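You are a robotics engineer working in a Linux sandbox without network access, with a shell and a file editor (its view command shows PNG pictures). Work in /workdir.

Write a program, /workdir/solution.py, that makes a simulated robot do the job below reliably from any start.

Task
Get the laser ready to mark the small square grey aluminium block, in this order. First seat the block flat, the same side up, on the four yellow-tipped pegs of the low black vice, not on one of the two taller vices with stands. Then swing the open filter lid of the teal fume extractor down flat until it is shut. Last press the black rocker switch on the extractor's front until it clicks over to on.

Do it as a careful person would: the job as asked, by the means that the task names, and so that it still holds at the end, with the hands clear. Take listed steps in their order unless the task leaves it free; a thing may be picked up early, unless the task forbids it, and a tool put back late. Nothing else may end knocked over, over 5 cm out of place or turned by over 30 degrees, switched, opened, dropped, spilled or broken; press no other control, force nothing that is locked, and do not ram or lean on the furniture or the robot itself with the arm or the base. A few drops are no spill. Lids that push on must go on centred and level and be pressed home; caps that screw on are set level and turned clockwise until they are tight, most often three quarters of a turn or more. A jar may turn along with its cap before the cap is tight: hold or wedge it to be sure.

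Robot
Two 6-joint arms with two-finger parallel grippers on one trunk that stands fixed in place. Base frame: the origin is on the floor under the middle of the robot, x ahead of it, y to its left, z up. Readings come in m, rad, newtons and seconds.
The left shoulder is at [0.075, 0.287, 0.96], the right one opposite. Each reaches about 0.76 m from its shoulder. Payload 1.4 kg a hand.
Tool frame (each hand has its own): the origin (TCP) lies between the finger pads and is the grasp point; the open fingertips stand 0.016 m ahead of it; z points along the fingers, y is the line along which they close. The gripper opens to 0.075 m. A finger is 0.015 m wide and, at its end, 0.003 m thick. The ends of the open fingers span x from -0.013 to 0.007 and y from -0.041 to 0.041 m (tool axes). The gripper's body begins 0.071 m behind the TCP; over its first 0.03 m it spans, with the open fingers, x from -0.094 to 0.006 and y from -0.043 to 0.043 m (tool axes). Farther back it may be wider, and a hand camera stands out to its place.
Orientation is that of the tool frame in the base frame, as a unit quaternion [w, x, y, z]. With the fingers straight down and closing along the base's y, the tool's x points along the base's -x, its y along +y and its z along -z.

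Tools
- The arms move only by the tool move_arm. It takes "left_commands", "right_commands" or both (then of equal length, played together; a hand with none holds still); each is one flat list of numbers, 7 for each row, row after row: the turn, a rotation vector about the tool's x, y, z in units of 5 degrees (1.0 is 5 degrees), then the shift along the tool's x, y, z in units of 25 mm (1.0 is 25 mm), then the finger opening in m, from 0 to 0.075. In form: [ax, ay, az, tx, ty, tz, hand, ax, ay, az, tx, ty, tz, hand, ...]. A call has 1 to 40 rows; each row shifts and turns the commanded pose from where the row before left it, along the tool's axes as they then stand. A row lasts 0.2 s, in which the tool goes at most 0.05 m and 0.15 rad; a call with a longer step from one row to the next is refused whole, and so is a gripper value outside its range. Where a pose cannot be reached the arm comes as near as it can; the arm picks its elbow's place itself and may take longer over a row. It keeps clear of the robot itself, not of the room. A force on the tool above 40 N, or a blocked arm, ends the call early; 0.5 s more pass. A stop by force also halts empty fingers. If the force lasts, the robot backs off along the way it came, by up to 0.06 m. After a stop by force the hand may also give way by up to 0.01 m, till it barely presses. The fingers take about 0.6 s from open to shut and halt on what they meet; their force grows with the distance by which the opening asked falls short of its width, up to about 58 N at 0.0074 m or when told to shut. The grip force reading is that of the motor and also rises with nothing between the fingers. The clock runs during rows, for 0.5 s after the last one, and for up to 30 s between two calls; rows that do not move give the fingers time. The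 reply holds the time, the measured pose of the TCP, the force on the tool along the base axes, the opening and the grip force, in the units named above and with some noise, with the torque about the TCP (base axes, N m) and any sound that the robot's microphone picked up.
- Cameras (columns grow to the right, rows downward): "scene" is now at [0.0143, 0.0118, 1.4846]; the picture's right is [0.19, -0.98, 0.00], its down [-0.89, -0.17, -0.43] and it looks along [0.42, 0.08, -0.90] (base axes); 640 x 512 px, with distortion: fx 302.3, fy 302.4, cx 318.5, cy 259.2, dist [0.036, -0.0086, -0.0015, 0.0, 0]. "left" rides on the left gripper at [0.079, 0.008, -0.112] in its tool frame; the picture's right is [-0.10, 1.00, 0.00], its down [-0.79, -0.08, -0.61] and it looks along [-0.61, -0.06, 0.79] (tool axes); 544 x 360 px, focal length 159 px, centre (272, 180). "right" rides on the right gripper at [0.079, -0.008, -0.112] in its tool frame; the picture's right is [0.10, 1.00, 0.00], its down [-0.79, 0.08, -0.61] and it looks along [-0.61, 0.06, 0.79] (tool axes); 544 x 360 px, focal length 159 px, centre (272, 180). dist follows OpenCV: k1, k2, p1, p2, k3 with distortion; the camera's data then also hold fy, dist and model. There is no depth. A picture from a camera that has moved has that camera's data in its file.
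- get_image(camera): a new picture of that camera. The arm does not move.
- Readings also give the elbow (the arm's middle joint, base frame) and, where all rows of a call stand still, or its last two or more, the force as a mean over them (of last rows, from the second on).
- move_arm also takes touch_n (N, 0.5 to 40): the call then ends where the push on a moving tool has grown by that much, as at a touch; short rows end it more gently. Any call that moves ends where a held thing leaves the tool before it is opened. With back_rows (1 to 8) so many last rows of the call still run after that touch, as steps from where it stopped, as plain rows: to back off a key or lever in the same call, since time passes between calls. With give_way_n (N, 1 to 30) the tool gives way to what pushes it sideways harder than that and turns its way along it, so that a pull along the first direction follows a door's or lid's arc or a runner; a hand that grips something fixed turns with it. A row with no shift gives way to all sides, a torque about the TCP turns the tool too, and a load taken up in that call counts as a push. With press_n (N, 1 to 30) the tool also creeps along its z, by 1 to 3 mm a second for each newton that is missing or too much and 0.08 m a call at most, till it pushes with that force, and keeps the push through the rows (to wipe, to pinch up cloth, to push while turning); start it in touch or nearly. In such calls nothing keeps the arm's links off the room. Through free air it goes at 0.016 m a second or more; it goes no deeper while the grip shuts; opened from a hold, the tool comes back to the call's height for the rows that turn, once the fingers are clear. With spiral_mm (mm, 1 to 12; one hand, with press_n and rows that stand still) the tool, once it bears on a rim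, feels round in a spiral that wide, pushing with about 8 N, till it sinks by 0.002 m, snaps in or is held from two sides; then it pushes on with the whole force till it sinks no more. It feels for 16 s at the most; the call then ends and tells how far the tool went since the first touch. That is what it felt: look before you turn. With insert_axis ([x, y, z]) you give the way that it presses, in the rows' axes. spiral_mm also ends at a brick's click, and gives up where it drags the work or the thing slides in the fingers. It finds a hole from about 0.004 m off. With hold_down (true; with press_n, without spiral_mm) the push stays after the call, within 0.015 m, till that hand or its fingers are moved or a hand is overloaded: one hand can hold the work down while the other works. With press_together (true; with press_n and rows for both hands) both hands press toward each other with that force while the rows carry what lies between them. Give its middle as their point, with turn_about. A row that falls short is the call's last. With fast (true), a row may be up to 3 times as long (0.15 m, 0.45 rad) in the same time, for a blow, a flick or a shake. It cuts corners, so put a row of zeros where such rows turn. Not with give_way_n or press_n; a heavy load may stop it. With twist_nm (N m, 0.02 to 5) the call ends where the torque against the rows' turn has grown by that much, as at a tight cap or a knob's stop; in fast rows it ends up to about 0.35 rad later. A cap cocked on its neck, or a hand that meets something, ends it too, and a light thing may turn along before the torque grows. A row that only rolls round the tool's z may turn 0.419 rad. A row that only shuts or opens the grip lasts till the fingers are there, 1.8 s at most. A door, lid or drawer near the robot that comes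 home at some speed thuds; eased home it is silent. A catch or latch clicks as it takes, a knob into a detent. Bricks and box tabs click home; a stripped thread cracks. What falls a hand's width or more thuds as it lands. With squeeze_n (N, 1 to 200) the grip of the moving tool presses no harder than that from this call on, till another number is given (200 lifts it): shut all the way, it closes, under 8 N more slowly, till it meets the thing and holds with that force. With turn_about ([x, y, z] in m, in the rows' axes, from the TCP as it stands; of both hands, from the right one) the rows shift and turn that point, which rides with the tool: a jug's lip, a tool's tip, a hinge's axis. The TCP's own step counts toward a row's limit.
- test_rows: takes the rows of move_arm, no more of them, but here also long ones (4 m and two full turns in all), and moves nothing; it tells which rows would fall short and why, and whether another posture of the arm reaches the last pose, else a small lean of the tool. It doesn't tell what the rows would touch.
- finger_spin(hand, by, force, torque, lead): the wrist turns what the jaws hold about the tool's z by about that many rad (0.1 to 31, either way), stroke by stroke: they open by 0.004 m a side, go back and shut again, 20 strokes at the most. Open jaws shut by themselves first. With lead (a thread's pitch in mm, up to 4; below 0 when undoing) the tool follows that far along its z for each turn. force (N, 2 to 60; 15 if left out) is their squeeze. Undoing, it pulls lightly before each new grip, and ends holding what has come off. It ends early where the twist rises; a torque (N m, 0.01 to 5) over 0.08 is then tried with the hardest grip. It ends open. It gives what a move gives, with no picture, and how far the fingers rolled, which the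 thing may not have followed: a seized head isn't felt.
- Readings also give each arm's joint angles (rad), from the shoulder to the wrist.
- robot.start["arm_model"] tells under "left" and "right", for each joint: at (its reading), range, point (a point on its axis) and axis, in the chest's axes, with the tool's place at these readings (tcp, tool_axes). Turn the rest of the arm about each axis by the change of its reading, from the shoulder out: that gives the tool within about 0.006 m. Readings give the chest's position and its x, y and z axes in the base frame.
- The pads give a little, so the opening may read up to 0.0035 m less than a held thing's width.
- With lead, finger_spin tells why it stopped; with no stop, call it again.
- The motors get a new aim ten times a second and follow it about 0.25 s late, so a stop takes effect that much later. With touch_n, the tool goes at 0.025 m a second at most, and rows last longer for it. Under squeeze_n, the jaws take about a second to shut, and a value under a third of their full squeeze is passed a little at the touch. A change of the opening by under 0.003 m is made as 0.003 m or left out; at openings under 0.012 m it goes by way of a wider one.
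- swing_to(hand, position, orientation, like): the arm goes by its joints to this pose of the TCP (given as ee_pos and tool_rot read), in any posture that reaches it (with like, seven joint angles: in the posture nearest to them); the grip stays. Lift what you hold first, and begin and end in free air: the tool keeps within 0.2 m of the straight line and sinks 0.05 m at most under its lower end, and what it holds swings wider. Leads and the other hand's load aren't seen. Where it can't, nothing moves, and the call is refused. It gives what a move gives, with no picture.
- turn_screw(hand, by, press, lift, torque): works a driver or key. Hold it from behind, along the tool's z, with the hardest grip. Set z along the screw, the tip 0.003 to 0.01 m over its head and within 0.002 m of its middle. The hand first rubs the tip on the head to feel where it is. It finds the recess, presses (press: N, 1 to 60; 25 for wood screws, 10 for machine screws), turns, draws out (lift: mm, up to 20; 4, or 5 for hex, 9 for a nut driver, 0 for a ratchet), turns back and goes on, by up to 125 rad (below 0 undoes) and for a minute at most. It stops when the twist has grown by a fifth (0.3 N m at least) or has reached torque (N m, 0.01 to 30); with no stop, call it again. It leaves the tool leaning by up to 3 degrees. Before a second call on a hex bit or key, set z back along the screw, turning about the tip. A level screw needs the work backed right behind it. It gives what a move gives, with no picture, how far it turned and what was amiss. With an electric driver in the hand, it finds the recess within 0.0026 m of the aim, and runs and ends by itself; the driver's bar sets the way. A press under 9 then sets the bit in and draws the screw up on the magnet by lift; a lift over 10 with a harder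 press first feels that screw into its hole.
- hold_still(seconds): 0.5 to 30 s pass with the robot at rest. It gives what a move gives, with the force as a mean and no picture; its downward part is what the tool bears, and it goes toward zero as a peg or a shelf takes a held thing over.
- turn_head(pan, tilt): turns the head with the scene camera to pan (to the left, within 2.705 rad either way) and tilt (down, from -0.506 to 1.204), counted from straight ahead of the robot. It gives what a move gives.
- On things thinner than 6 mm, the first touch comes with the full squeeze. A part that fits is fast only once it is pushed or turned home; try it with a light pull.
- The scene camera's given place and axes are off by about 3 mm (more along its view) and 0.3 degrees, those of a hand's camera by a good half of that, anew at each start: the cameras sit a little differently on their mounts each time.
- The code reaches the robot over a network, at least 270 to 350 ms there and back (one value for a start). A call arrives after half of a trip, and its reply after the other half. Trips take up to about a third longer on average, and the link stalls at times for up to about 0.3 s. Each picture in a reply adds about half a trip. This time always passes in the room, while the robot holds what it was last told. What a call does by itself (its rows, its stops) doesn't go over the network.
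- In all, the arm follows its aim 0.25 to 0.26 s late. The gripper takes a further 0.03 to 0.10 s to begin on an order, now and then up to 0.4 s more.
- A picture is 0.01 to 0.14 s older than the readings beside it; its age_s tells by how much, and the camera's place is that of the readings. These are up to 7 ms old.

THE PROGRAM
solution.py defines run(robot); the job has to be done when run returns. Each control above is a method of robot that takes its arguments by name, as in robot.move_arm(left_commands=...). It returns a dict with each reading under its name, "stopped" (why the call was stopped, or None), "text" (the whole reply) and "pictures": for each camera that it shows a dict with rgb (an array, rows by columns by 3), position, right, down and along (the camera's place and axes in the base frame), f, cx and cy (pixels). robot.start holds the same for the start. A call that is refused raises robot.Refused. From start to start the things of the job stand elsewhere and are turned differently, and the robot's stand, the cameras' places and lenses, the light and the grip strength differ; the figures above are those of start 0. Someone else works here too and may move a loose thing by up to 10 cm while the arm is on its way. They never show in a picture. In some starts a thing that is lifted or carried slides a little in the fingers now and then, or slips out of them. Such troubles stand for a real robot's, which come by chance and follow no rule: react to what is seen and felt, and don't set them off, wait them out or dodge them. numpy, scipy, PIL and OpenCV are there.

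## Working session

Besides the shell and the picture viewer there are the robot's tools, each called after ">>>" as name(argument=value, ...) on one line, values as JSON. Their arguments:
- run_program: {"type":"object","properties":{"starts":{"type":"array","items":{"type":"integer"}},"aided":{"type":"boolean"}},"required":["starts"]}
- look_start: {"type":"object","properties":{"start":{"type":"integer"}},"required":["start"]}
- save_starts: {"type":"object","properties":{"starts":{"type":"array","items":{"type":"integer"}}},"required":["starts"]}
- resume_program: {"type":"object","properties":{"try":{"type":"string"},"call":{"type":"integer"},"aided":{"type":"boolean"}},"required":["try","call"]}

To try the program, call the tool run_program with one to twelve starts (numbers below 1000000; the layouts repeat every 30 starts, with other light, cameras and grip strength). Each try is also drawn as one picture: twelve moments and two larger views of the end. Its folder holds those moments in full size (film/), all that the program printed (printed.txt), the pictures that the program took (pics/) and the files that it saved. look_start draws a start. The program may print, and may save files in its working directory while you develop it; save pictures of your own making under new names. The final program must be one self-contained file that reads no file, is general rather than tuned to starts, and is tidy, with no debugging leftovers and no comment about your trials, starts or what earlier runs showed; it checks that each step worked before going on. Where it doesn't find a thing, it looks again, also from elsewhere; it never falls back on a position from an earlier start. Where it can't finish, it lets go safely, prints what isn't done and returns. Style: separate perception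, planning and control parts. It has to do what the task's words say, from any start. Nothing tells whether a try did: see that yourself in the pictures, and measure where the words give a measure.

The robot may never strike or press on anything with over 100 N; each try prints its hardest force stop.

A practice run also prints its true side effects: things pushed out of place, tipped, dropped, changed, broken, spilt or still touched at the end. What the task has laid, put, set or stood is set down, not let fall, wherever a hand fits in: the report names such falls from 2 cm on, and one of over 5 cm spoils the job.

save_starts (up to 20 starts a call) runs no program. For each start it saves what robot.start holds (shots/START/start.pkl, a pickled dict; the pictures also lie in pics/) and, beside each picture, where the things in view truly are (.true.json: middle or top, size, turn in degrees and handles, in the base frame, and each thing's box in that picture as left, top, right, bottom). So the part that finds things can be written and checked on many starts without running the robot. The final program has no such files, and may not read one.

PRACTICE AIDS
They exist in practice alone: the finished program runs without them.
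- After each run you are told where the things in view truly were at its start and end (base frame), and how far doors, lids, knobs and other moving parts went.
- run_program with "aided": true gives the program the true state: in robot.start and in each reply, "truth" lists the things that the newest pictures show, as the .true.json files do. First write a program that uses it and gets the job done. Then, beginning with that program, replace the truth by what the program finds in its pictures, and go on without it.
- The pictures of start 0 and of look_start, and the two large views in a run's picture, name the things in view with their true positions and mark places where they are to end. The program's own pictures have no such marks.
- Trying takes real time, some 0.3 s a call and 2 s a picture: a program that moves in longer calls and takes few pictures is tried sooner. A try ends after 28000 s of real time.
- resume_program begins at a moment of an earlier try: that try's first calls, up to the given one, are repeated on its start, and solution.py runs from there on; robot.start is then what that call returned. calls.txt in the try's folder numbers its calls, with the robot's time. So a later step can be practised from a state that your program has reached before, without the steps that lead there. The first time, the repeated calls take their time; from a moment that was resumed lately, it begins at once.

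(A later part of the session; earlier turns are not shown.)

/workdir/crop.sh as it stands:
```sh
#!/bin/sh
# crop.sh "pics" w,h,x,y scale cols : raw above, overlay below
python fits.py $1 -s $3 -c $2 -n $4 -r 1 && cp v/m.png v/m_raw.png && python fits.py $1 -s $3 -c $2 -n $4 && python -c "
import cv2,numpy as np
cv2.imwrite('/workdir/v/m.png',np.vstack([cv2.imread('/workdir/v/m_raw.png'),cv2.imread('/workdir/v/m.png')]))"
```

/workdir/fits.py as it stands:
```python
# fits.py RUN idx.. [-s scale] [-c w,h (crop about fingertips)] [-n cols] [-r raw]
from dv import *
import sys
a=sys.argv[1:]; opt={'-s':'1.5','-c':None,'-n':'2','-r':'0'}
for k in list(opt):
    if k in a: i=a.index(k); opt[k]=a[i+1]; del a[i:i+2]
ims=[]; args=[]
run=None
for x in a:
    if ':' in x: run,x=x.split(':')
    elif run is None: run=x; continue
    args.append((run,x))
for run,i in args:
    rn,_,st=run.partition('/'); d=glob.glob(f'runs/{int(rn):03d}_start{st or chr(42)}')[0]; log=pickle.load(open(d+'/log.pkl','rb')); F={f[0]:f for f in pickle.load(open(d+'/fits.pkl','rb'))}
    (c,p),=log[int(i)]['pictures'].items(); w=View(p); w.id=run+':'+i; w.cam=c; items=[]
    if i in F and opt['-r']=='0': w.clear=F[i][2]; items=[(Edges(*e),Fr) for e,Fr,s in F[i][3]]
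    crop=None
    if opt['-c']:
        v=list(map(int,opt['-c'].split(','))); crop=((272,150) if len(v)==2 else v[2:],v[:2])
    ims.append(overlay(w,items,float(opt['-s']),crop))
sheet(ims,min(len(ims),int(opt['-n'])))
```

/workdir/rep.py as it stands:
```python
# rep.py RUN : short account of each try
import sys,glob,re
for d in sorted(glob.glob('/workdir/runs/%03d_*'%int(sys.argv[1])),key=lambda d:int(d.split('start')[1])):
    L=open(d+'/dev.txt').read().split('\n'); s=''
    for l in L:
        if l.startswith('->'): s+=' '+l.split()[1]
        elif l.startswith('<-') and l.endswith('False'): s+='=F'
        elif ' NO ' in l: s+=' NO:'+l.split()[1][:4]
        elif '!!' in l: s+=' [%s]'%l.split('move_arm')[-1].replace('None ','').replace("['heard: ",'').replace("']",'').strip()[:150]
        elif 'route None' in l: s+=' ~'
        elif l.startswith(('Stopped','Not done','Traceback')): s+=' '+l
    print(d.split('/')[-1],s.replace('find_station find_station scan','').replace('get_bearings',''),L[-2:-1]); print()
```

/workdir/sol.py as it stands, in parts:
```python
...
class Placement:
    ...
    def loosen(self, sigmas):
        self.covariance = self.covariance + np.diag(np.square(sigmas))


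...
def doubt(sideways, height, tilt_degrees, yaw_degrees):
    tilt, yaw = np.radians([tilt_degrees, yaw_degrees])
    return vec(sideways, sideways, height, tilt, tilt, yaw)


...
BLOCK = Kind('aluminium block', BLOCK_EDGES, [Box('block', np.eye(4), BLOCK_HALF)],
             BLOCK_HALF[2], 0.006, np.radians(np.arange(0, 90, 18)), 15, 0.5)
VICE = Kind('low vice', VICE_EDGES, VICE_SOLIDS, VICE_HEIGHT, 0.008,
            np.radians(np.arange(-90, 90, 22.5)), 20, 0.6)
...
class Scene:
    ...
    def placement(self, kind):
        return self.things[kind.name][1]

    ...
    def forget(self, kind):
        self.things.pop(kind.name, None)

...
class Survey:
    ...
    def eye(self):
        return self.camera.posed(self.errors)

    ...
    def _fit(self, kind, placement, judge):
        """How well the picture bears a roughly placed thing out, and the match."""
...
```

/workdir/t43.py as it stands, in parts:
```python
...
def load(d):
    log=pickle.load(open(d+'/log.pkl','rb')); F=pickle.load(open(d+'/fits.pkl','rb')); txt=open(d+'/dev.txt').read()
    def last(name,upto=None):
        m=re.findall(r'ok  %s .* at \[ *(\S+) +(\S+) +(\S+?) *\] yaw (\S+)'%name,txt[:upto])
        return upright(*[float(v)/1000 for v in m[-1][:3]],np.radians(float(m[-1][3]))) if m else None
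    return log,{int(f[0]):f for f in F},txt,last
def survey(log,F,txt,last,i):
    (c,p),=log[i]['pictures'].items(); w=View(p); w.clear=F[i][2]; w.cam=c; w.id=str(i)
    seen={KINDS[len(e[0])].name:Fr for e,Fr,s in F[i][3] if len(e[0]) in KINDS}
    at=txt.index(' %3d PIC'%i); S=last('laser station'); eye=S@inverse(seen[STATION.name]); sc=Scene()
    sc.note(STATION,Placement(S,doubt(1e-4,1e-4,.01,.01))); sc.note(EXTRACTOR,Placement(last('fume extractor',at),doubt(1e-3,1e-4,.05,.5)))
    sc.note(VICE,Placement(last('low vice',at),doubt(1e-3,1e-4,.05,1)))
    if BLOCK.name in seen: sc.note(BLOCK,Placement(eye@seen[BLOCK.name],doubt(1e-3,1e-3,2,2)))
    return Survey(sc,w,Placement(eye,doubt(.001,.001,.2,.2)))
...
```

>>> run_program(starts=[10,2,3,5,29,19], aided=true)

```text
start 10: the program ran to its end; ended at 224 s after 150 calls; force stops 0; side effects: none; picture: runs/026_start10/film.png
truly, at the start (base frame, m): aluminium block middle [0.366, 0.314, 0.76], turned 180.0 degrees; flat peg vice pegs top [0.37, 0.174, 0.824], turned -90.0 degrees; extractor filter lid middle [0.52, -0.301, 0.854], turned to 80.0 degrees (shut 0.0, open 88.0); extractor switch middle [0.476, -0.213, 0.804], turned to -12.0 degrees (shut -12.0, open 12.0); key strap middle [0.444, -0.346, 1.098]; flat peg vice screw middle [0.37, 0.127, 0.802], turned to 0.0 degrees (shut 0.0, open 360.0); laser key middle [0.422, -0.4, 1.113], turned to -0.0 degrees (shut 0.0, open 90.0); flat peg vice jaw middle [0.37, 0.154, 0.811], slid to -0.0 (shut -0.018, open 0.002); mouse click button middle [0.386, -0.227, 0.775], slid to -0.0 (shut 0.0, open 0.001); stop screw middle [0.312, -0.063, 0.779], turned -90.0 degrees; mouse menu button middle [0.383, -0.204, 0.775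], slid to -0.0 (shut 0.0, open 0.001); flat peg vice middle [0.37, 0.172, 0.811], turned -90.0 degrees; wireless mouse middle [0.403, -0.214, 0.767], turned -83.0 degrees; emergency stop middle [0.419, -0.455, 1.116], slid to 0.0 (shut 0.0, open 0.007); white backing tile middle [0.442, 0.106, 0.78], turned -90.0 degrees; tray side clamp middle [0.441, 0.259, 0.976], slid to 0.0 (shut 0.0, open 0.064)
truly, at the end (base frame, m): aluminium block middle [0.37, 0.173, 0.848], turned -180.0 degrees; flat peg vice pegs top [0.37, 0.174, 0.824], turned -90.0 degrees; extractor filter lid middle [0.523, -0.267, 0.831], turned to -0.0 degrees (shut 0.0, open 88.0); extractor switch middle [0.476, -0.213, 0.806], turned to 12.0 degrees (shut -12.0, open 12.0); tray side clamp middle [0.441, 0.259, 0.976], slid to 0.0 (shut 0.0, open 0.064); key strap middle [0.444, -0.346, 1.098]; laser key middle [0.422, -0.4, 1.113], turned to -0.0 degrees (shut 0.0, open 90.0); laptop tray middle [0.482, 0.462, 0.985], turned to -0.0 degrees (shut 0.0, open 40.0); emergency stop middle [0.419, -0.455, 1.116], slid to 0.0 (shut 0.0, open 0.007); lens cap middle [0.422, 0.079, 1.09], turned -90.0 degrees; mouse click button middle [0.386, -0.227, 0.775], slid to -0.0 (shut 0.0, open 0.001); mouse wheel middle [0.379, -0.217, 0.772], turned to -0.0 degrees (shut 0.0, open 360.0); mouse menu button middle [0.383, -0.204, 0.775], slid to -0.0 (shut 0.0, open 0.001); wireless mouse middle [0.403, -0.214, 0.767], turned -83.0 degrees; spare key middle [0.481, -0.362, 1.174], turned -91.0 degrees; flat peg vice middle [0.37, 0.172, 0.811], turned -90.0 degrees
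truly, parts that move: extractor filter lid turns from 0 (shut) to 88 (open) degrees: 80 at the start, -0 to 80 on the way, -0 at the end; extractor switch turns from -12 (shut) to 12 (open) degrees: -12 at the start, -12 to 12 on the way, 12 at the end; flat peg vice screw turns from 0 (shut) to 360 (open) degrees: 0 at the start, 0 to 0 on the way, 0 at the end; laser key turns from 0 (shut) to 90 (open) degrees: -0 at the start, -0 to -0 on the way, -0 at the end; flat peg vice jaw slides from -18 (shut) to 2 (open) mm: -0 at the start, -0 to -0 on the way, -0 at the end; mouse click button slides from 0 (shut) to 1 (open) mm: -0 at the start, -0 to -0 on the way, -0 at the end; mouse menu button slides from 0 (shut) to 1 (open) mm: -0 at the start, -0 to -0 on the way, -0 at the end; emergency stop slides from 0 (shut) to 7 (open) mm: 0 at the start, 0 to 0 on the way, 0 at the end
END cpu 32.8 rss 153

The block is seated, the lid is shut and the extractor is on.

start 2: the program ran to its end; ended at 365 s after 275 calls; force stops 0; side effects: none; picture: runs/026_start2/film.png
truly, at the start (base frame, m): aluminium block middle [0.507, 0.371, 0.76], turned 6.0 degrees; flat peg vice pegs top [0.47, 0.224, 0.824], turned -90.0 degrees; extractor filter lid middle [0.62, -0.251, 0.854], turned to 80.0 degrees (shut 0.0, open 88.0); extractor switch middle [0.576, -0.163, 0.804], turned to -12.0 degrees (shut -12.0, open 12.0); white plastic block middle [0.431, 0.468, 0.757], turned -90.0 degrees; mouse menu button middle [0.483, -0.154, 0.775], slid to -0.0 (shut 0.0, open 0.001); mouse click button middle [0.486, -0.177, 0.775], slid to -0.0 (shut 0.0, open 0.001); lens locker door middle [0.506, 0.517, 0.827], turned to 0.0 degrees (shut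 0.0, open 100.0); tray side clamp middle [0.541, 0.309, 0.976], slid to 0.0 (shut 0.0, open 0.064); wireless mouse middle [0.503, -0.164, 0.767], turned -83.0 degrees; key strap middle [0.544, -0.297, 1.098]; wooden stick middle [0.489, -0.082, 0.753], turned -90.0 degrees; laptop tray middle [0.582, 0.512, 0.985], turned to -0.0 degrees (shut 0.0, open 40.0); long hex key middle [0.504, -0.097, 0.752], turned -90.0 degrees; laser key middle [0.522, -0.35, 1.113], turned to -0.0 degrees (shut 0.0, open 90.0); flat peg vice middle [0.47, 0.222, 0.811], turned -90.0 degrees
truly, at the end (base frame, m): aluminium block middle [0.47, 0.223, 0.848], turned 1.0 degrees; flat peg vice pegs top [0.47, 0.224, 0.824], turned -90.0 degrees; extractor filter lid middle [0.624, -0.217, 0.831], turned to -0.0 degrees (shut 0.0, open 88.0); extractor switch middle [0.577, -0.162, 0.806], turned to 12.0 degrees (shut -12.0, open 12.0); key strap middle [0.544, -0.297, 1.098]; laser key middle [0.522, -0.35, 1.113], turned to -0.0 degrees (shut 0.0, open 90.0); emergency stop middle [0.519, -0.405, 1.116], slid to 0.0 (shut 0.0, open 0.007); tray side clamp middle [0.541, 0.309, 0.976], slid to 0.0 (shut 0.0, open 0.064); white plastic block middle [0.431, 0.468, 0.757], turned -90.0 degrees; mouse click button middle [0.486, -0.177, 0.775], slid to -0.0 (shut 0.0, open 0.001); lens locker door middle [0.506, 0.517, 0.827], turned to 0.0 degrees (shut 0.0, open 100.0); mouse wheel middle [0.479, -0.167, 0.772], turned to -0.0 degrees (shut 0.0, open 360.0); mouse menu button middle [0.483, -0.154, 0.775], slid to -0.0 (shut 0.0, open 0.001); laptop tray middle [0.582, 0.512, 0.985], turned to -0.0 degrees (shut 0.0, open 40.0); wireless mouse middle [0.503, -0.164, 0.767], turned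 -83.0 degrees; stop screw middle [0.438, 0.272, 0.779], turned -90.0 degrees
truly, parts that move: extractor filter lid turns from 0 (shut) to 88 (open) degrees: 80 at the start, -0 to 80 on the way, -0 at the end; extractor switch turns from -12 (shut) to 12 (open) degrees: -12 at the start, -12 to 12 on the way, 12 at the end; mouse menu button slides from 0 (shut) to 1 (open) mm: -0 at the start, -0 to -0 on the way, -0 at the end; mouse click button slides from 0 (shut) to 1 (open) mm: -0 at the start, -0 to -0 on the way, -0 at the end; lens locker door turns from 0 (shut) to 100 (open) degrees: 0 at the start, 0 to 0 on the way, 0 at the end; tray side clamp slides from 0 (shut) to 64 (open) mm: 0 at the start, 0 to 0 on the way, 0 at the end; laptop tray turns from 0 (shut) to 40 (open) degrees: -0 at the start, -0 to -0 on the way, -0 at the end; laser key turns from 0 (shut) to 90 (open) degrees: -0 at the start, -0 to -0 on the way, -0 at the end
END cpu 34.9 rss 164

The block is seated, the lid is shut and the extractor is on.

start 3: the program ran to its end; ended at 214 s after 147 calls; force stops 0; side effects: none; picture: runs/026_start3/film.png
truly, at the start (base frame, m): aluminium block middle [0.393, 0.339, 0.76], turned 130.0 degrees; flat peg vice pegs top [0.42, 0.174, 0.824], turned -90.0 degrees; extractor filter lid middle [0.57, -0.301, 0.854], turned to 80.0 degrees (shut 0.0, open 88.0); extractor switch middle [0.526, -0.213, 0.804], turned to -12.0 degrees (shut -12.0, open 12.0); key strap middle [0.494, -0.347, 1.098]; lens cap middle [0.472, 0.079, 1.09], turned -90.0 degrees; flat peg vice screw middle [0.42, 0.127, 0.802], turned to 0.0 degrees (shut 0.0, open 360.0); flat peg vice jaw middle [0.42, 0.154, 0.811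], slid to -0.0 (shut -0.018, open 0.002); laser key middle [0.472, -0.4, 1.113], turned to -0.0 degrees (shut 0.0, open 90.0); flat peg vice middle [0.42, 0.172, 0.811], turned -90.0 degrees; mouse click button middle [0.436, -0.227, 0.775], slid to -0.0 (shut 0.0, open 0.001); mouse menu button middle [0.433, -0.204, 0.775], slid to -0.0 (shut 0.0, open 0.001); wireless mouse middle [0.453, -0.214, 0.767], turned -83.0 degrees; emergency stop middle [0.469, -0.455, 1.116], slid to 0.0 (shut 0.0, open 0.007); tray side clamp middle [0.491, 0.259, 0.976], slid to 0.0 (shut 0.0, open 0.064); spare key middle [0.531, -0.362, 1.174], turned -91.0 degrees
truly, at the end (base frame, m): aluminium block middle [0.42, 0.173, 0.848], turned 90.0 degrees; flat peg vice pegs top [0.42, 0.174, 0.824], turned -90.0 degrees; extractor filter lid middle [0.573, -0.267, 0.831], turned to -0.0 degrees (shut 0.0, open 88.0); extractor switch middle [0.526, -0.213, 0.806], turned to 12.0 degrees (shut -12.0, open 12.0); laser key middle [0.472, -0.4, 1.113], turned to -0.0 degrees (shut 0.0, open 90.0); emergency stop middle [0.469, -0.455, 1.116], slid to 0.0 (shut 0.0, open 0.007); key strap middle [0.494, -0.347, 1.098]; tray side clamp middle [0.491, 0.259, 0.976], slid to 0.0 (shut 0.0, open 0.064); laptop tray middle [0.532, 0.462, 0.985], turned to -0.0 degrees (shut 0.0, open 40.0); lens locker door middle [0.456, 0.467, 0.827], turned to 0.0 degrees (shut 0.0, open 100.0); white plastic block middle [0.381, 0.418, 0.757], turned -90.0 degrees; spare key middle [0.531, -0.362, 1.174], turned -91.0 degrees; sheet clamp bar middle [0.528, -0.472, 1.166], turned -92.0 degrees; stop screw middle [0.388, 0.222, 0.779], turned -90.0 degrees; mouse click button middle [0.436, -0.227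, 0.775], slid to -0.0 (shut 0.0, open 0.001); aluminium lens locker middle [0.523, 0.454, 0.831], turned -90.0 degrees
truly, parts that move: extractor filter lid turns from 0 (shut) to 88 (open) degrees: 80 at the start, -0 to 80 on the way, -0 at the end; extractor switch turns from -12 (shut) to 12 (open) degrees: -12 at the start, -12 to 12 on the way, 12 at the end; flat peg vice screw turns from 0 (shut) to 360 (open) degrees: 0 at the start, 0 to 0 on the way, 0 at the end; flat peg vice jaw slides from -18 (shut) to 2 (open) mm: -0 at the start, -0 to -0 on the way, -0 at the end; laser key turns from 0 (shut) to 90 (open) degrees: -0 at the start, -0 to -0 on the way, -0 at the end; mouse click button slides from 0 (shut) to 1 (open) mm: -0 at the start, -0 to -0 on the way, -0 at the end; mouse menu button slides from 0 (shut) to 1 (open) mm: -0 at the start, -0 to -0 on the way, -0 at the end; emergency stop slides from 0 (shut) to 7 (open) mm: 0 at the start, 0 to 0 on the way, 0 at the end
END cpu 28.9 rss 155

The block is seated, the lid is shut and the extractor is on.

start 5: the program ran to its end; ended at 227 s after 151 calls; force stops 0; side effects: none; picture: runs/026_start5/film.png
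truly, at the start (base frame, m): aluminium block middle [0.414, 0.297, 0.76], turned -83.0 degrees; flat peg vice pegs top [0.42, 0.174, 0.824], turned -90.0 degrees; extractor filter lid middle [0.57, -0.301, 0.854], turned to 80.0 degrees (shut 0.0, open 88.0); extractor switch middle [0.526, -0.213, 0.804], turned to -12.0 degrees (shut -12.0, open 12.0); key strap middle [0.494, -0.347, 1.098]; mouse click button middle [0.436, -0.227, 0.775], slid to -0.0 (shut 0.0, open 0.001); mouse menu button middle [0.433, -0.204, 0.775], slid to -0.0 (shut 0.0, open 0.001); flat peg vice screw middle [0.42, 0.127, 0.802], turned to 0.0 degrees (shut 0.0, open 360.0); flat peg vice jaw middle [0.42, 0.154, 0.811], slid to -0.0 (shut -0.018, open 0.002); wireless mouse middle [0.453, -0.214, 0.767], turned -83.0 degrees; flat peg vice middle [0.42, 0.172, 0.811], turned -90.0 degrees; wooden stick middle [0.439, -0.132, 0.753], turned -90.0 degrees; long hex key middle [0.454, -0.147, 0.752], turned -90.0 degrees; emergency stop middle [0.469, -0.455, 1.116], slid to 0.0 (shut 0.0, open 0.007); tray side clamp middle [0.491, 0.259, 0.976], slid to 0.0 (shut 0.0, open 0.064); white backing tile middle [0.492, 0.106, 0.78], turned -90.0 degrees
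truly, at the end (base frame, m): aluminium block middle [0.42, 0.174, 0.848], turned -90.0 degrees; flat peg vice pegs top [0.42, 0.174, 0.824], turned -90.0 degrees; extractor filter lid middle [0.573, -0.267, 0.831], turned to -0.0 degrees (shut 0.0, open 88.0); extractor switch middle [0.526, -0.213, 0.806], turned to 12.0 degrees (shut -12.0, open 12.0); key strap middle [0.494, -0.347, 1.098]; laser key middle [0.472, -0.4, 1.113], turned to -0.0 degrees (shut 0.0, open 90.0); tray side clamp middle [0.491, 0.259, 0.976], slid to 0.0 (shut 0.0, open 0.064); laptop tray middle [0.532, 0.462, 0.985], turned to -0.0 degrees (shut 0.0, open 40.0); lens locker door middle [0.456, 0.467, 0.827], turned to 0.0 degrees (shut 0.0, open 100.0); emergency stop middle [0.469, -0.455, 1.116], slid to 0.0 (shut 0.0, open 0.007); mouse click button middle [0.436, -0.227, 0.775], slid to -0.0 (shut 0.0, open 0.001); white plastic block middle [0.381, 0.418, 0.757], turned -90.0 degrees; mouse wheel middle [0.429, -0.217, 0.772], turned to -0.0 degrees (shut 0.0, open 360.0); mouse menu button middle [0.433, -0.204, 0.775], slid to -0.0 (shut 0.0, open 0.001); wireless mouse middle [0.453, -0.214, 0.767], turned -83.0 degrees; spare key middle [0.531, -0.362, 1.174], turned -91.0 degrees
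truly, parts that move: extractor filter lid turns from 0 (shut) to 88 (open) degrees: 80 at the start, -0 to 80 on the way, -0 at the end; extractor switch turns from -12 (shut) to 12 (open) degrees: -12 at the start, -12 to 12 on the way, 12 at the end; mouse click button slides from 0 (shut) to 1 (open) mm: -0 at the start, -0 to -0 on the way, -0 at the end; mouse menu button slides from 0 (shut) to 1 (open) mm: -0 at the start, -0 to -0 on the way, -0 at the end; flat peg vice screw turns from 0 (shut) to 360 (open) degrees: 0 at the start, 0 to 0 on the way, 0 at the end; flat peg vice jaw slides from -18 (shut) to 2 (open) mm: -0 at the start, -0 to -0 on the way, -0 at the end; emergency stop slides from 0 (shut) to 7 (open) mm: 0 at the start, 0 to 0 on the way, 0 at the end; tray side clamp slides from 0 (shut) to 64 (open) mm: 0 at the start, 0 to 0 on the way, 0 at the end
END cpu 27.3 rss 155

The block is seated, the lid is shut and the extractor is on.

start 29: the program ran to its end; ended at 212 s after 148 calls; force stops 0; side effects: none; picture: runs/026_start29/film.png
truly, at the start (base frame, m): aluminium block middle [0.516, 0.298, 0.76], turned 3.0 degrees; flat peg vice pegs top [0.47, 0.174, 0.824], turned -90.0 degrees; extractor filter lid middle [0.62, -0.301, 0.854], turned to 80.0 degrees (shut 0.0, open 88.0); extractor switch middle [0.576, -0.213, 0.804], turned to -12.0 degrees (shut -12.0, open 12.0); key strap middle [0.544, -0.347, 1.098]; white plastic block middle [0.431, 0.418, 0.757], turned -90.0 degrees; lens locker door middle [0.506, 0.467, 0.827], turned to 0.0 degrees (shut 0.0, open 100.0); laser key middle [0.522, -0.4, 1.113], turned to -0.0 degrees (shut 0.0, open 90.0); mouse menu button middle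 [0.483, -0.204, 0.775], slid to -0.0 (shut 0.0, open 0.001); mouse click button middle [0.486, -0.227, 0.775], slid to -0.0 (shut 0.0, open 0.001); laptop tray middle [0.582, 0.462, 0.985], turned to -0.0 degrees (shut 0.0, open 40.0); tray side clamp middle [0.541, 0.259, 0.976], slid to 0.0 (shut 0.0, open 0.064); wireless mouse middle [0.503, -0.214, 0.767], turned -83.0 degrees; emergency stop middle [0.519, -0.455, 1.116], slid to 0.0 (shut 0.0, open 0.007); wooden stick middle [0.489, -0.132, 0.753], turned -90.0 degrees; long hex key middle [0.504, -0.147, 0.752], turned -90.0 degrees
truly, at the end (base frame, m): aluminium block middle [0.471, 0.172, 0.848], turned 1.0 degrees; flat peg vice pegs top [0.47, 0.174, 0.824], turned -90.0 degrees; extractor filter lid middle [0.624, -0.267, 0.831], turned to -0.0 degrees (shut 0.0, open 88.0); extractor switch middle [0.577, -0.212, 0.806], turned to 12.0 degrees (shut -12.0, open 12.0); key strap middle [0.544, -0.347, 1.098]; laser key middle [0.522, -0.4, 1.113], turned to -0.0 degrees (shut 0.0, open 90.0); tray side clamp middle [0.541, 0.259, 0.976], slid to 0.0 (shut 0.0, open 0.064); lens locker door middle [0.506, 0.467, 0.827], turned to 0.0 degrees (shut 0.0, open 100.0); white plastic block middle [0.431, 0.418, 0.757], turned -90.0 degrees; laptop tray middle [0.582, 0.462, 0.985], turned to -0.0 degrees (shut 0.0, open 40.0); mouse click button middle [0.486, -0.227, 0.775], slid to -0.0 (shut 0.0, open 0.001); emergency stop middle [0.519, -0.455, 1.116], slid to 0.0 (shut 0.0, open 0.007); mouse wheel middle [0.479, -0.217, 0.772], turned to -0.0 degrees (shut 0.0, open 360.0); mouse menu button middle [0.483, -0.204, 0.775], slid to -0.0 (shut 0.0, open 0.001); wireless mouse middle [0.503, -0.214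, 0.767], turned -83.0 degrees; stop screw middle [0.438, 0.222, 0.779], turned -90.0 degrees
truly, parts that move: extractor filter lid turns from 0 (shut) to 88 (open) degrees: 80 at the start, -0 to 80 on the way, -0 at the end; extractor switch turns from -12 (shut) to 12 (open) degrees: -12 at the start, -12 to 12 on the way, 12 at the end; lens locker door turns from 0 (shut) to 100 (open) degrees: 0 at the start, 0 to 0 on the way, 0 at the end; laser key turns from 0 (shut) to 90 (open) degrees: -0 at the start, -0 to -0 on the way, -0 at the end; mouse menu button slides from 0 (shut) to 1 (open) mm: -0 at the start, -0 to -0 on the way, -0 at the end; mouse click button slides from 0 (shut) to 1 (open) mm: -0 at the start, -0 to -0 on the way, -0 at the end; laptop tray turns from 0 (shut) to 40 (open) degrees: -0 at the start, -0 to -0 on the way, -0 at the end; tray side clamp slides from 0 (shut) to 64 (open) mm: 0 at the start, 0 to 0 on the way, 0 at the end
END cpu 23.4 rss 163

The block is seated, the lid is shut and the extractor is on.

start 19: the program ran to its end; ended at 202 s after 147 calls; force stops 0; side effects: none; picture: runs/026_start19/film.png
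truly, at the start (base frame, m): aluminium block middle [0.458, 0.349, 0.76], turned -164.0 degrees; flat peg vice pegs top [0.42, 0.224, 0.824], turned -90.0 degrees; extractor filter lid middle [0.57, -0.251, 0.854], turned to 80.0 degrees (shut 0.0, open 88.0); extractor switch middle [0.526, -0.163, 0.804], turned to -12.0 degrees (shut -12.0, open 12.0); mouse menu button middle [0.433, -0.154, 0.775], slid to -0.0 (shut 0.0, open 0.001); tray side clamp middle [0.491, 0.309, 0.976], slid to 0.0 (shut 0.0, open 0.064); mouse click button middle [0.436, -0.177, 0.775], slid to -0.0 (shut 0.0, open 0.001); lens locker door middle [0.456, 0.517, 0.827], turned to 0.0 degrees (shut 0.0, open 100.0); white plastic block middle [0.381, 0.468, 0.757], turned -90.0 degrees; laptop tray middle [0.532, 0.512, 0.985], turned to -0.0 degrees (shut 0.0, open 40.0); key strap middle [0.494, -0.297, 1.098]; wireless mouse middle [0.453, -0.164, 0.767], turned -83.0 degrees; wooden stick middle [0.439, -0.082, 0.753], turned -90.0 degrees; long hex key middle [0.454, -0.097, 0.752], turned -90.0 degrees; short hex key middle [0.467, -0.102, 0.752], turned -90.0 degrees; laser key middle [0.472, -0.35, 1.113], turned to -0.0 degrees (shut 0.0, open 90.0)
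truly, at the end (base frame, m): aluminium block middle [0.42, 0.222, 0.848], turned -179.0 degrees; flat peg vice pegs top [0.42, 0.224, 0.824], turned -90.0 degrees; extractor filter lid middle [0.573, -0.217, 0.831], turned to -0.0 degrees (shut 0.0, open 88.0); extractor switch middle [0.526, -0.163, 0.806], turned to 12.0 degrees (shut -12.0, open 12.0); key strap middle [0.494, -0.297, 1.098]; laser key middle [0.472, -0.35, 1.113], turned to -0.0 degrees (shut 0.0, open 90.0); emergency stop middle [0.469, -0.405, 1.116], slid to 0.0 (shut 0.0, open 0.007); mouse click button middle [0.436, -0.177, 0.775], slid to -0.0 (shut 0.0, open 0.001); mouse wheel middle [0.429, -0.167, 0.772], turned to -0.0 degrees (shut 0.0, open 360.0); mouse menu button middle [0.433, -0.154, 0.775], slid to -0.0 (shut 0.0, open 0.001); tray side clamp middle [0.491, 0.309, 0.976], slid to 0.0 (shut 0.0, open 0.064); wireless mouse middle [0.453, -0.164, 0.767], turned -83.0 degrees; white plastic block middle [0.381, 0.468, 0.757], turned -90.0 degrees; spare key middle [0.531, -0.312, 1.174], turned -91.0 degrees; lens locker door middle [0.456, 0.517, 0.827], turned to 0.0 degrees (shut 0.0, open 100.0); laptop tray middle [0.532, 0.512, 0.985], turned to -0.0 degrees (shut 0.0, open 40.0)
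truly, parts that move: extractor filter lid turns from 0 (shut) to 88 (open) degrees: 80 at the start, -0 to 80 on the way, -0 at the end; extractor switch turns from -12 (shut) to 12 (open) degrees: -12 at the start, -12 to 12 on the way, 12 at the end; mouse menu button slides from 0 (shut) to 1 (open) mm: -0 at the start, -0 to -0 on the way, -0 at the end; tray side clamp slides from 0 (shut) to 64 (open) mm: 0 at the start, 0 to 0 on the way, 0 at the end; mouse click button slides from 0 (shut) to 1 (open) mm: -0 at the start, -0 to -0 on the way, -0 at the end; lens locker door turns from 0 (shut) to 100 (open) degrees: 0 at the start, 0 to 0 on the way, 0 at the end; laptop tray turns from 0 (shut) to 40 (open) degrees: -0 at the start, -0 to -0 on the way, -0 at the end; laser key turns from 0 (shut) to 90 (open) degrees: -0 at the start, -0 to -0 on the way, -0 at the end
END cpu 26.0 rss 155

The block is seated, the lid is shut and the extractor is on.
```

```bash
cd /workdir; python rep.py 26; cut -c1-200 runs/026_start2/dev.txt | awk '/-> seat_block/{f=1} /-> shut_lid/{f=0} f' | head -120
```

```text
026_start2   seat_block find_block scan is_seated=F pick_up close_in put_down lower_block=F lower_block=F scan lower_block=F set_aside find_block is_seated=F pick_up close_in put_down lower_block find_block is_seated shut_lid swing_lid swing_lid [click] switch_on ~ press_rocker [click] check_block let_go ['END cpu 34.9 rss 164']

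026_start3   seat_block find_block scan is_seated=F pick_up close_in put_down lower_block find_block is_seated shut_lid swing_lid swing_lid [click] switch_on ~ press_rocker [click] check_block let_go ['END cpu 28.9 rss 155']

026_start5   seat_block find_block scan is_seated=F pick_up close_in put_down lower_block find_block is_seated shut_lid swing_lid ~ swing_lid [click] switch_on press_rocker [click] check_block let_go ['END cpu 27.3 rss 155']

026_start10   seat_block find_block scan is_seated=F pick_up close_in put_down ~ ~ lower_block find_block is_seated shut_lid swing_lid swing_lid [click] switch_on ~ press_rocker [click] check_block let_go ['END cpu 32.8 rss 153']

026_start19   seat_block find_block scan is_seated=F pick_up close_in put_down lower_block find_block is_seated shut_lid swing_lid swing_lid [click] switch_on ~ press_rocker [click] check_block let_go ['END cpu 26.0 rss 155']

026_start29   seat_block find_block scan is_seated=F pick_up close_in put_down lower_block find_block is_seated shut_lid swing_lid swing_lid [click] switch_on press_rocker [click] check_block let_go ['END cpu 23.4 rss 163']

-> seat_block cpu 4.2
-> find_block cpu 4.2
-> scan cpu 4.2
  10 PIC scene oriented True sup [0.88 0.94] len [316.  26.] corr [ 0.1 -0.1  1.5] [ 0.1  0.1 -0.1]
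       ok  aluminium block q 1.46 sup 0.82 len 18 at [512.6 372.2 760. ] yaw 100.6 tilt 0.0 | off [5.6 1.2] yaw 4.6 next [1.46 1.33]
     grip cost 2.6 pitch 55 op 65 slope 35
     grip cost inf pitch 10 op 56 slope 23
     route 1 room [66.5 49.4]
  11 l rows 14 tool [434.2 375.  885.4] lag [-0.4  3.4  5.3] [-0.6 -0.  -0.4] F [-0.6, 1.2, 2.1] w 75.0/0N
  12 PIC hand oriented True sup [0.75 0.77] len [228.  25.] corr [3.  4.4 8.2] [-2.9 -1.2  4.6]
       ok  aluminium block q 1.49 sup 0.79 len 46 at [515.  373.3 760. ] yaw 96.6 tilt 0.0 | off [8.  2.3] yaw 0.6 
<- find_block left
-> is_seated cpu 6.4
<- is_seated False
-> pick_up cpu 6.4
     grip cost 2.8 pitch 57 op 63 slope 38
     route 1 room [50.4 21. ]
  13 l rows 6 tool [476.5 369.8 808.7] lag [0.9 0.9 3.8] [ 0.2 -0.3  0.2] F [-0.4, 1.1, 3.1] w 63.0/0N
-> close_in cpu 7.4
  14 PIC hand oriented True sup [0.59 0.  ] len [110.   0.] corr [-0.8 -0.7  0.3] [-0.7  0.  -0.4]
       ok  aluminium block q 1.79 sup 0.95 len 44 at [515.  373.  760.1] yaw 96.6 tilt 0.0 | off [8. 2.] yaw 0.6 
  21 l crept 7 calls to [489.3 370.2 786.3] miss [-0.4  0.   0.3] [0.1 0.1 0.1] F [-1.8, 0.6, 2.9]
  22 PIC hand oriented True sup [0.51 0.  ] len [103.   0.] corr [ 0.5 -0.2 -0.2] [ 0.1 -0.1 -0.1]
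       ok  aluminium block q 1.69 sup 0.89 len 46 at [515. 373. 760.] yaw 96.5 tilt 0.0 | off [8. 2.] yaw 0.5 
  28 l crept 6 calls to [502.7 371.6 768.9] miss [ 0.9 -0.9  0.5] [-0.2 -0.2  0.1] F [-2.7, 1.6, -0.1]
  29 PIC hand oriented False sup [0.45 0.  ] len [86.  0.] corr [0. 0. 0.] [0. 0. 0.]
       ok  aluminium block q 1.83 sup 0.97 len 37 at [515.7 372.7 759.9] yaw 96.6 tilt 0.0 | off [8.7 1.7] yaw 0.6 
<- close_in True
  30 l rows 3 tool [503.9 370.8 770.2] lag [-1.3 -0.3  1.2] [-0.   0.   0.3] F [-0.6, 0.7, 1.1] w 39.3/54N
  34 l crept 4 calls to [503.9 370.8 775.2] miss [-4.6 -0.7 -3.8] [0.1 1.3 0.1] F [0.4, 0.6, -3.5]
  41 l crept 7 calls to [475.3 368.8 804.5] miss [ 1.  -0.5  1. ] [ 0.1 -0.   0.2] F [1.7, -1.0, -3.9]
  42 PIC hand oriented True sup [0.6 0. ] len [109.   0.] corr [ 0.  -1.2 -0.3] [ 0.1 -0.   0. ]
       held q 1.00 sup 0.96 len 25 slid [0.2 0.8 0.1] [ 0.3 -0.2 -0.1] sd [ 1.4  1.8 75.5] at [488.  369.3 794.6] tilt 0.2 | off [ 9.   2.3 -0.4]
<- pick_up True
-> put_down cpu 8.3
     route 3 room [20.1 45. ]
  43 l rows 16 tool [460.6 224.5 893.6] lag [ -6.7   0.8 -10.1] [-0.2  1.9  0.3] F [-0.5, -0.5, -5.2] w 39.0/53N
-> lower_block cpu 8.6
  44 PIC hand oriented True sup [0.74 0.74] len [161.  28.] corr [-0.1  2.6 -0.2] [ 0.1 -0.2  0.2]
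       ok  low vice q 1.49 sup 0.79 len 84 at [478.5 224.8 838. ] yaw 0.2 tilt 0.0 | off [8.5 0.8] yaw 0.2 
       held q 1.00 sup 0.96 len 26 slid [ 0.3 -0.3 -0. ] [-0.  -0.1 -0.1] sd [ 1.4  1.8 75.4] at [471.8 227.7 882.3] tilt 1.9 | off [8.8 1.7 1.3]
  52 l crept 8 calls to [466.8 224.2 873.7] miss [-1.2 -0.  -1.2] [-0.   0.2  0.2] F [-0.8, -0.3, 0.8]
  53 PIC hand oriented True sup [0.74 0.71] len [139.  30.] corr [0.3 1.1 0.5] [-0.  0.  0.]
       ok  low vice q 1.38 sup 0.73 len 83 at [478.3 224.9 838. ] yaw 0.2 tilt 0.0 | off [8.3 0.9] yaw 0.2 
       held q 1.00 sup 0.96 len 26 slid [ 0.4 -0.1  0. ] [-0.  -0.2  0. ] sd [ 1.3  1.8 75.3] at [477.4 225.7 861.9] tilt 0.3 | off [9.4 1.7 1.9]
  57 l crept 4 calls to [466.9 224.4 864.2] miss [-0.6 -0.2 -0.7] [-0.1  0.1 -0.3] F [-0.8, -0.4, -0.1]
  58 PIC hand oriented True sup [0.73 0.78] len [137.  29.] corr [-0.1 -0.9  0.3] [-0.1 -0.1 -0. ]
       ok  low vice q 1.29 sup 0.69 len 81 at [478.3 225.1 838. ] yaw 0.4 tilt 0.0 | off [8.3 1.1] yaw 0.4 
       held q 1.00 sup 0.96 len 25 slid [-0.6  0.2  0.1] [0.1 0.3 0.1] sd [ 1.4  1.8 75.4] at [478.1 223.9 853.1] tilt 0.5 | off [9.1 1.9 1.1]
  64 l crept 6 calls to [466.3 224.2 857.7] miss [ 2.7 -0.5  3.7] [ 0.1 -1.  -0.2] F [-0.1, 0.1, 3.5]
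  65 PIC hand oriented True sup [0.7  0.74] len [124.  28.] corr [-0.2 -0.8 -0.5] [ 0.1 -0.1 -0.1]
       ok  low vice q 1.25 sup 0.66 len 81 at [478.1 225.  838. ] yaw 0.5 tilt 0.0 | off [8.1 1. ] yaw 0.5 
       held q 1.00 sup 0.96 len 26 slid [-0.1  0.1  0. ] [-0.   0.1  0.1] sd [ 1.4  1.8 75.4] at [481.1 223.7 850.6] tilt 0.9 | off [9.1 1.7 1.6]
<- lower_block False
     route 1 room [ 2.3 45. ]
  66 l rows 4 tool [461.3 225.3 894.4] lag [-5.   1.4 -9.5] [0.  1.4 0.4] F [-0.1, -0.6, -2.4] w 39.0/53N
-> lower_block cpu 9.7
  67 PIC hand oriented True sup [0.77 0.75] len [160.  28.] corr [-0.2 -0.1 -0.6] [ 0.  -0.1 -0.1]
       ok  low vice q 1.54 sup 0.82 len 85 at [478.6 225.  838. ] yaw 0.3 tilt 0.0 | off [8.6 1. ] yaw 0.3 
       held q 1.00 sup 0.96 len 26 slid [ 0.1 -0.1  0. ] [ 0.  -0.  -0.1] sd [ 1.4  1.7 75.4] at [472.9 226.  882.8] tilt 1.3 | off [8.9 2.  0.8]
  74 l crept 7 calls to [466.6 224.3 873.7] miss [-1.6 -0.  -1.1] [-0.1  0.2  0. ] F [0.3, -0.1, 2.2]
  75 PIC hand oriented True sup [0.76 0.78] len [139.  30.] corr [0.4 0.9 0.5] [-0.   0.2  0. ]
       ok  low vice q 1.33 sup 0.71 len 83 at [478.2 225.  838. ] yaw 0.3 tilt 0.0 | off [8.2 1. ] yaw 0.3 
       held q 1.00 sup 0.96 len 26 slid [ 0.6 -0.  -0.7] [-0.   0.3  0.1] sd [ 1.4  1.8 75.5] at [476.5 226.  862.3] tilt 0.4 | off [8.5 2.  1.3]
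  81 l crept 6 calls to [467.1 224.3 863.8] miss [-0.8  0.7 -1.8] [-0.   0.5  0. ] F [-0.6, -0.3, 1.5]
  82 PIC hand oriented True sup [0.71 0.78] len [132.  29.] corr [-0.4 -0.7 -0. ] [ 0.  -0.1  0. ]
       ok  low vice q 1.28 sup 0.68 len 76 at [478.4 225.2 838. ] yaw 0.3 tilt 0.1 | off [8.4 1.2] yaw 0.3 
       held q 1.00 sup 0.96 len 26 slid [-0.1 -0.   0.4] [-0.  -0.1  0.1] sd [ 1.4  1.8 75.5] at [477.2 225.  851. ] tilt 0.4 | off [9.2 2.  1. ]
  87 l crept 5 calls to [466.9 224.5 857.9] miss [ 2.6 -0.5  3.1] [ 0.2 -0.9  0.1] F [-3.1, -0.7, 2.3]
  88 PIC hand oriented True sup [0.72 0.74] len [123.  29.] corr [ 0.  -0.4  0.4] [-0.1 -0.  -0. ]
       ok  low vice q 1.27 sup 0.67 len 76 at [478.4 225.  838. ] yaw 0.3 tilt 0.1 | off [8.4 1. ] yaw 0.3 
       held q 1.00 sup 0.96 len 26 slid [-0.   0.1  0.3] [ 0.  -0.2  0.1] sd [ 1.4  1.8 75.4] at [481.5 224.3 850.5] tilt 1.2 | off [9.5 1.3 1.5]
<- lower_block False
-> scan cpu 10.8
     route 2 room [ 2.2 66. ]
  89 l rows 19 tool [300.8 438.9 994.6] lag [-1.4 -1.  -4.8] [-0.4  1.   0.3] F [1.5, 0.4, -1.4] w 39.0/52N
  91 PIC scene oriented True sup [0.88 0.93] len [314.  26.] corr [ 0.1 -0.   1.4] [ 0.1  0.1 -0.1]
       ok  low vice q 1.54 sup 0.92 len 25 at [478.7 224.7 838. ] yaw -0.1 tilt 0.0 | off [8.7 0.7] yaw -0.1 next [1.21 1.17]
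     route 2 room [66.1 45. ]
  92 l rows 17 tool [463.9 224.5 902.4] lag [-3.4  0.6 -1.9] [-0.1  1.3 -0.1] F [-0.4, 0.5, 0.6] w 39.0/53N
-> lower_block cpu 12.6
  93 PIC hand oriented True sup [0.77 0.72] len [158.  27.] corr [ 0.3  1.5 -0.5] [0.1 0.1 0.1]
       ok  low vice q 1.45 sup 0.77 len 86 at [478.7 224.8 838. ] yaw 0.3 tilt 0.0 | off [8.7 0.8] yaw 0.3 
       held q 1.00 sup 0.97 len 34 slid [ 0.7 -0.1 -0.2] [ 0.1 -1.6 -0.1] sd [ 0.9  1.4 13.1] at [475.1 226.6 890. ] tilt 0.3 | off [9.1 1.6 3. ]
 100 l crept 7 calls to [467.8 224.2 874.9] miss [-0.3 -0.3  0.9] [-0.1 -0.2 -0. ] F [0.4, 0.0, 3.7]
 101 PIC hand oriented True sup [0.75 0.73] len [138.  31.] corr [ 0.1 -0.1  0.5] [-0.1  0.  -0.1]
       ok  low vice q 1.44 sup 0.76 len 84 at [478.6 225.  838. ] yaw 0.3 tilt 0.0 | off [8.6 1. ] yaw 0.3 
       held q 1.00 sup 0.97 len 34 slid [ 0.2 -0.2  0.3] [ 0.1  0.1 -0.2] sd [ 0.9  1.4 13.2] at [478.6 224.3 864. ] tilt 0.3 | off [8.6 1.3 3. ]
 107 l crept 6 calls to [467.6 224.4 865.2] miss [0.9 0.1 0.5] [-0.1 -0.4 -0.2] F [0.4, -0.2, 3.2]
 108 PIC hand oriented True sup [0.72 0.75] len [137.  29.] corr [-0.4 -1.1 -0.1] [-0.  -0.1 -0.1]
       ok  low vice q 1.36 sup 0.72 len 83 at [478.6 225.1 838. ] yaw 0.2 tilt 0.0 | off [8.6 1.1] yaw 0.2 
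       held q 1.00 sup 0.96 len 26 slid [-0.7  0.3  0.2] [ 0.1  0.2 -0. ] sd [ 1.3  1.8 74.7] at [479.8 224.2 854. ] tilt 0.3 | off [8.8 2.2 3. ]
 114 l crept 6 calls to [467.  224.2 858.7] miss [ 5.  -0.6  6. ] [ 0.2 -1.6 -0.2] F [-0.8, -0.3, 3.8]
 115 PIC hand oriented True sup [0.72 0.74] len [131.  29.] corr [-0.  -1.   0.6] [-0.1 -0.2 -0. ]
       ok  low vice q 1.29 sup 0.68 len 84 at [478.5 225.1 838.1] yaw 0.3 tilt 0.0 | off [8.5 1.1] yaw 0.3 
       held q 1.00 sup 0.96 len 26 slid [ 0.5  0.1 -0. ] [ 0.1 -0.4 -0. ] sd [ 1.3  1.8 74.5] at [483.6 223.5 853.5] tilt 2.1 | off [8.6 1.5 2.5]
<- lower_block False
-> set_aside cpu 13.7
     route 2 room [ 4.7 45. ]
 116 l rows 12 tool [455.9  88.7 848.4] lag [-4.5  2.  -2.9] [0.3 0.8 0.3] F [-2.3, 3.2, -0.6] w 39.0/53N
 117 PIC hand oriented True sup [0.74 0.93] len [137.  34.] corr [-0.4  2.5 -0.8] [-0.   0.4  0.4]
       held q 1.00 sup 0.92 len 26 slid [-1.2 -0.   0.7] [-0.2 -0.1  0.6] sd [ 1.4  1.9 75.1] at [467.8  92.2 835.9] tilt 1.1 | off [8.8 1.2 2.9]
 130 l crept 13 calls to [455.5  91.2 803.6] miss [ 5.2 -2.4  7.5] [ 0.2 -1.8 -0.8] F [-1.4, 0.6, 6.4]
 131 l rows 3 tool [457.7  91.2 805.1] lag [ 7.1 -2.9 10.3] [ 0.6 -2.3 -0.9] F [-0.5, -0.3, 3.5] w 56.0/0N
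 132 l rows 7 tool [436.7  90.7 842. ] lag [ 0.8 -0.1 -2.2] [ 0.4  0.3 -0. ] F [6.5, -2.2, -3.3] w 56.0/0N
-> find_block cpu 14.4
     grip cost 0.9 pitch 40 op 66 slope 22
     grip cost 1008.1 pitch 66 op 58 slope 42
     route 1 room [21.6 63.3]
 133 l rows 4 tool [419.9  89.9 896.6] lag [-1.4  0.5 -6.3] [-0.3  0.3  0.7] F [-1.0, -1.0, -2.1] w 56.0/0N
 134 PIC hand oriented True sup [0.89 0.95] len [194.  34.] corr [-0.9 -1.4  1.2] [-0.2 -0.3  0. ]
       ok  aluminium block q 1.39 sup 0.74 len 42 at [471.4  89.3 796.8] yaw 90.6 tilt 0.5 | off [6.4 2.3] yaw 0.6 
<- find_block left
-> is_seated cpu 16.4
<- is_seated False
-> pick_up cpu 16.4
     grip cost 1.1 pitch 40 op 66 slope 22
     route 1 room [66.  30.1]
 135 l rows 4 tool [445.4  91.  848.8] lag [-2.9  1.6  0.3] [-0.3 -0.2  0.1] F [-3.5, 2.2, 0.3] w 66.0/0N
-> close_in cpu 17.4
```

```bash
cd /workdir && ./crop.sh "26/2:58 26/2:65 26/2:108 26/2:115" 130,130,272,130 2.7 4; cat > t46.py <<'E'
from t43 import *
for d in sorted(glob.glob('runs/02[236]_*')):
    try: log,F,txt,last=load(d)
    except Exception: continue
    out=[]
    for m in list(re.finditer(r' *(\d+) PIC hand.*\n +ok  low.*\n +held q 1.*off \[ *(\S+) +(\S+) +(\S+?) *\]',txt))[:12]:
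        i=int(m[1]); s=survey(log,F,txt,last,i); s.scene.forget(BLOCK); P=s.scene.placement(VICE); P.loosen(doubt(0.001,0.003,0,0)); z=s.eye[2,3]
        s.camera.covariance=np.diag(doubt(.003,.003,.5,.5)**2)
        q,M=s._fit(VICE,P,still_there); out.append('%4.1f/%4.1f'%(float(m[4]),(M.errors[-1][2]-M.errors[0][2])*1000))
    print(d[5:],' '.join(out))
E
python t46.py
```

```text
022_start10 -0.4/-0.0  0.1/-0.1  0.1/-0.5
022_start13 -0.6/-0.9  0.1/-0.6  0.1/-0.6  0.3/-0.1
022_start16  0.2/-0.7  0.2/-0.7 -0.1/ 0.1  0.0/-0.2
022_start17  1.2/-0.2 -1.3/-0.3 -1.9/ 0.2 -1.5/-0.5
022_start18  0.0/-0.0  0.2/-1.2 -0.1/-0.6  0.1/-0.5
022_start19 -0.3/-0.3  0.3/-0.2 -0.2/-0.8 -0.0/-0.2
023_start10 -0.1/-2.0 -0.8/-1.6 -0.3/-0.1 -0.3/-0.0
023_start22 -0.5/-0.3 -0.6/-0.2 -0.1/-0.4  0.1/-0.2
023_start23 -0.1/-0.2 -0.3/ 0.1 -0.9/ 0.1 -0.7/-0.1
023_start25  0.0/ 0.2 -0.6/-0.9  0.5/-0.6 -0.5/-0.8
023_start26  0.4/-1.9 -0.8/-1.2  0.0/ 2.3 -0.2/ 0.1
023_start27 -0.6/-0.7 -0.3/-0.7  0.3/-0.2 -0.3/ 0.1
026_start10 -0.4/-0.9 -0.0/-0.7 -0.2/-0.4  0.2/-0.7
026_start19 -1.2/-0.1 -0.3/ 0.2 -0.4/-0.1 -0.8/-0.3
026_start2  1.3/-0.1  1.9/ 0.1  1.1/ 0.1  1.6/-0.2  0.8/ 0.0  1.3/ 0.1  1.0/-0.4  1.5/-0.0  3.0/-0.2  3.0/ 0.1  3.0/ 0.2  2.5/ 0.2
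026_start29 -0.8/ 0.1 -0.4/-0.3 -1.0/-0.4 -0.6/-0.5
026_start3 -0.2/-0.5 -0.5/-0.1 -0.6/-0.7 -0.1/-0.5
026_start5 -0.0/-1.2 -0.4/-0.9  0.0/-0.1  0.0/-0.7
```

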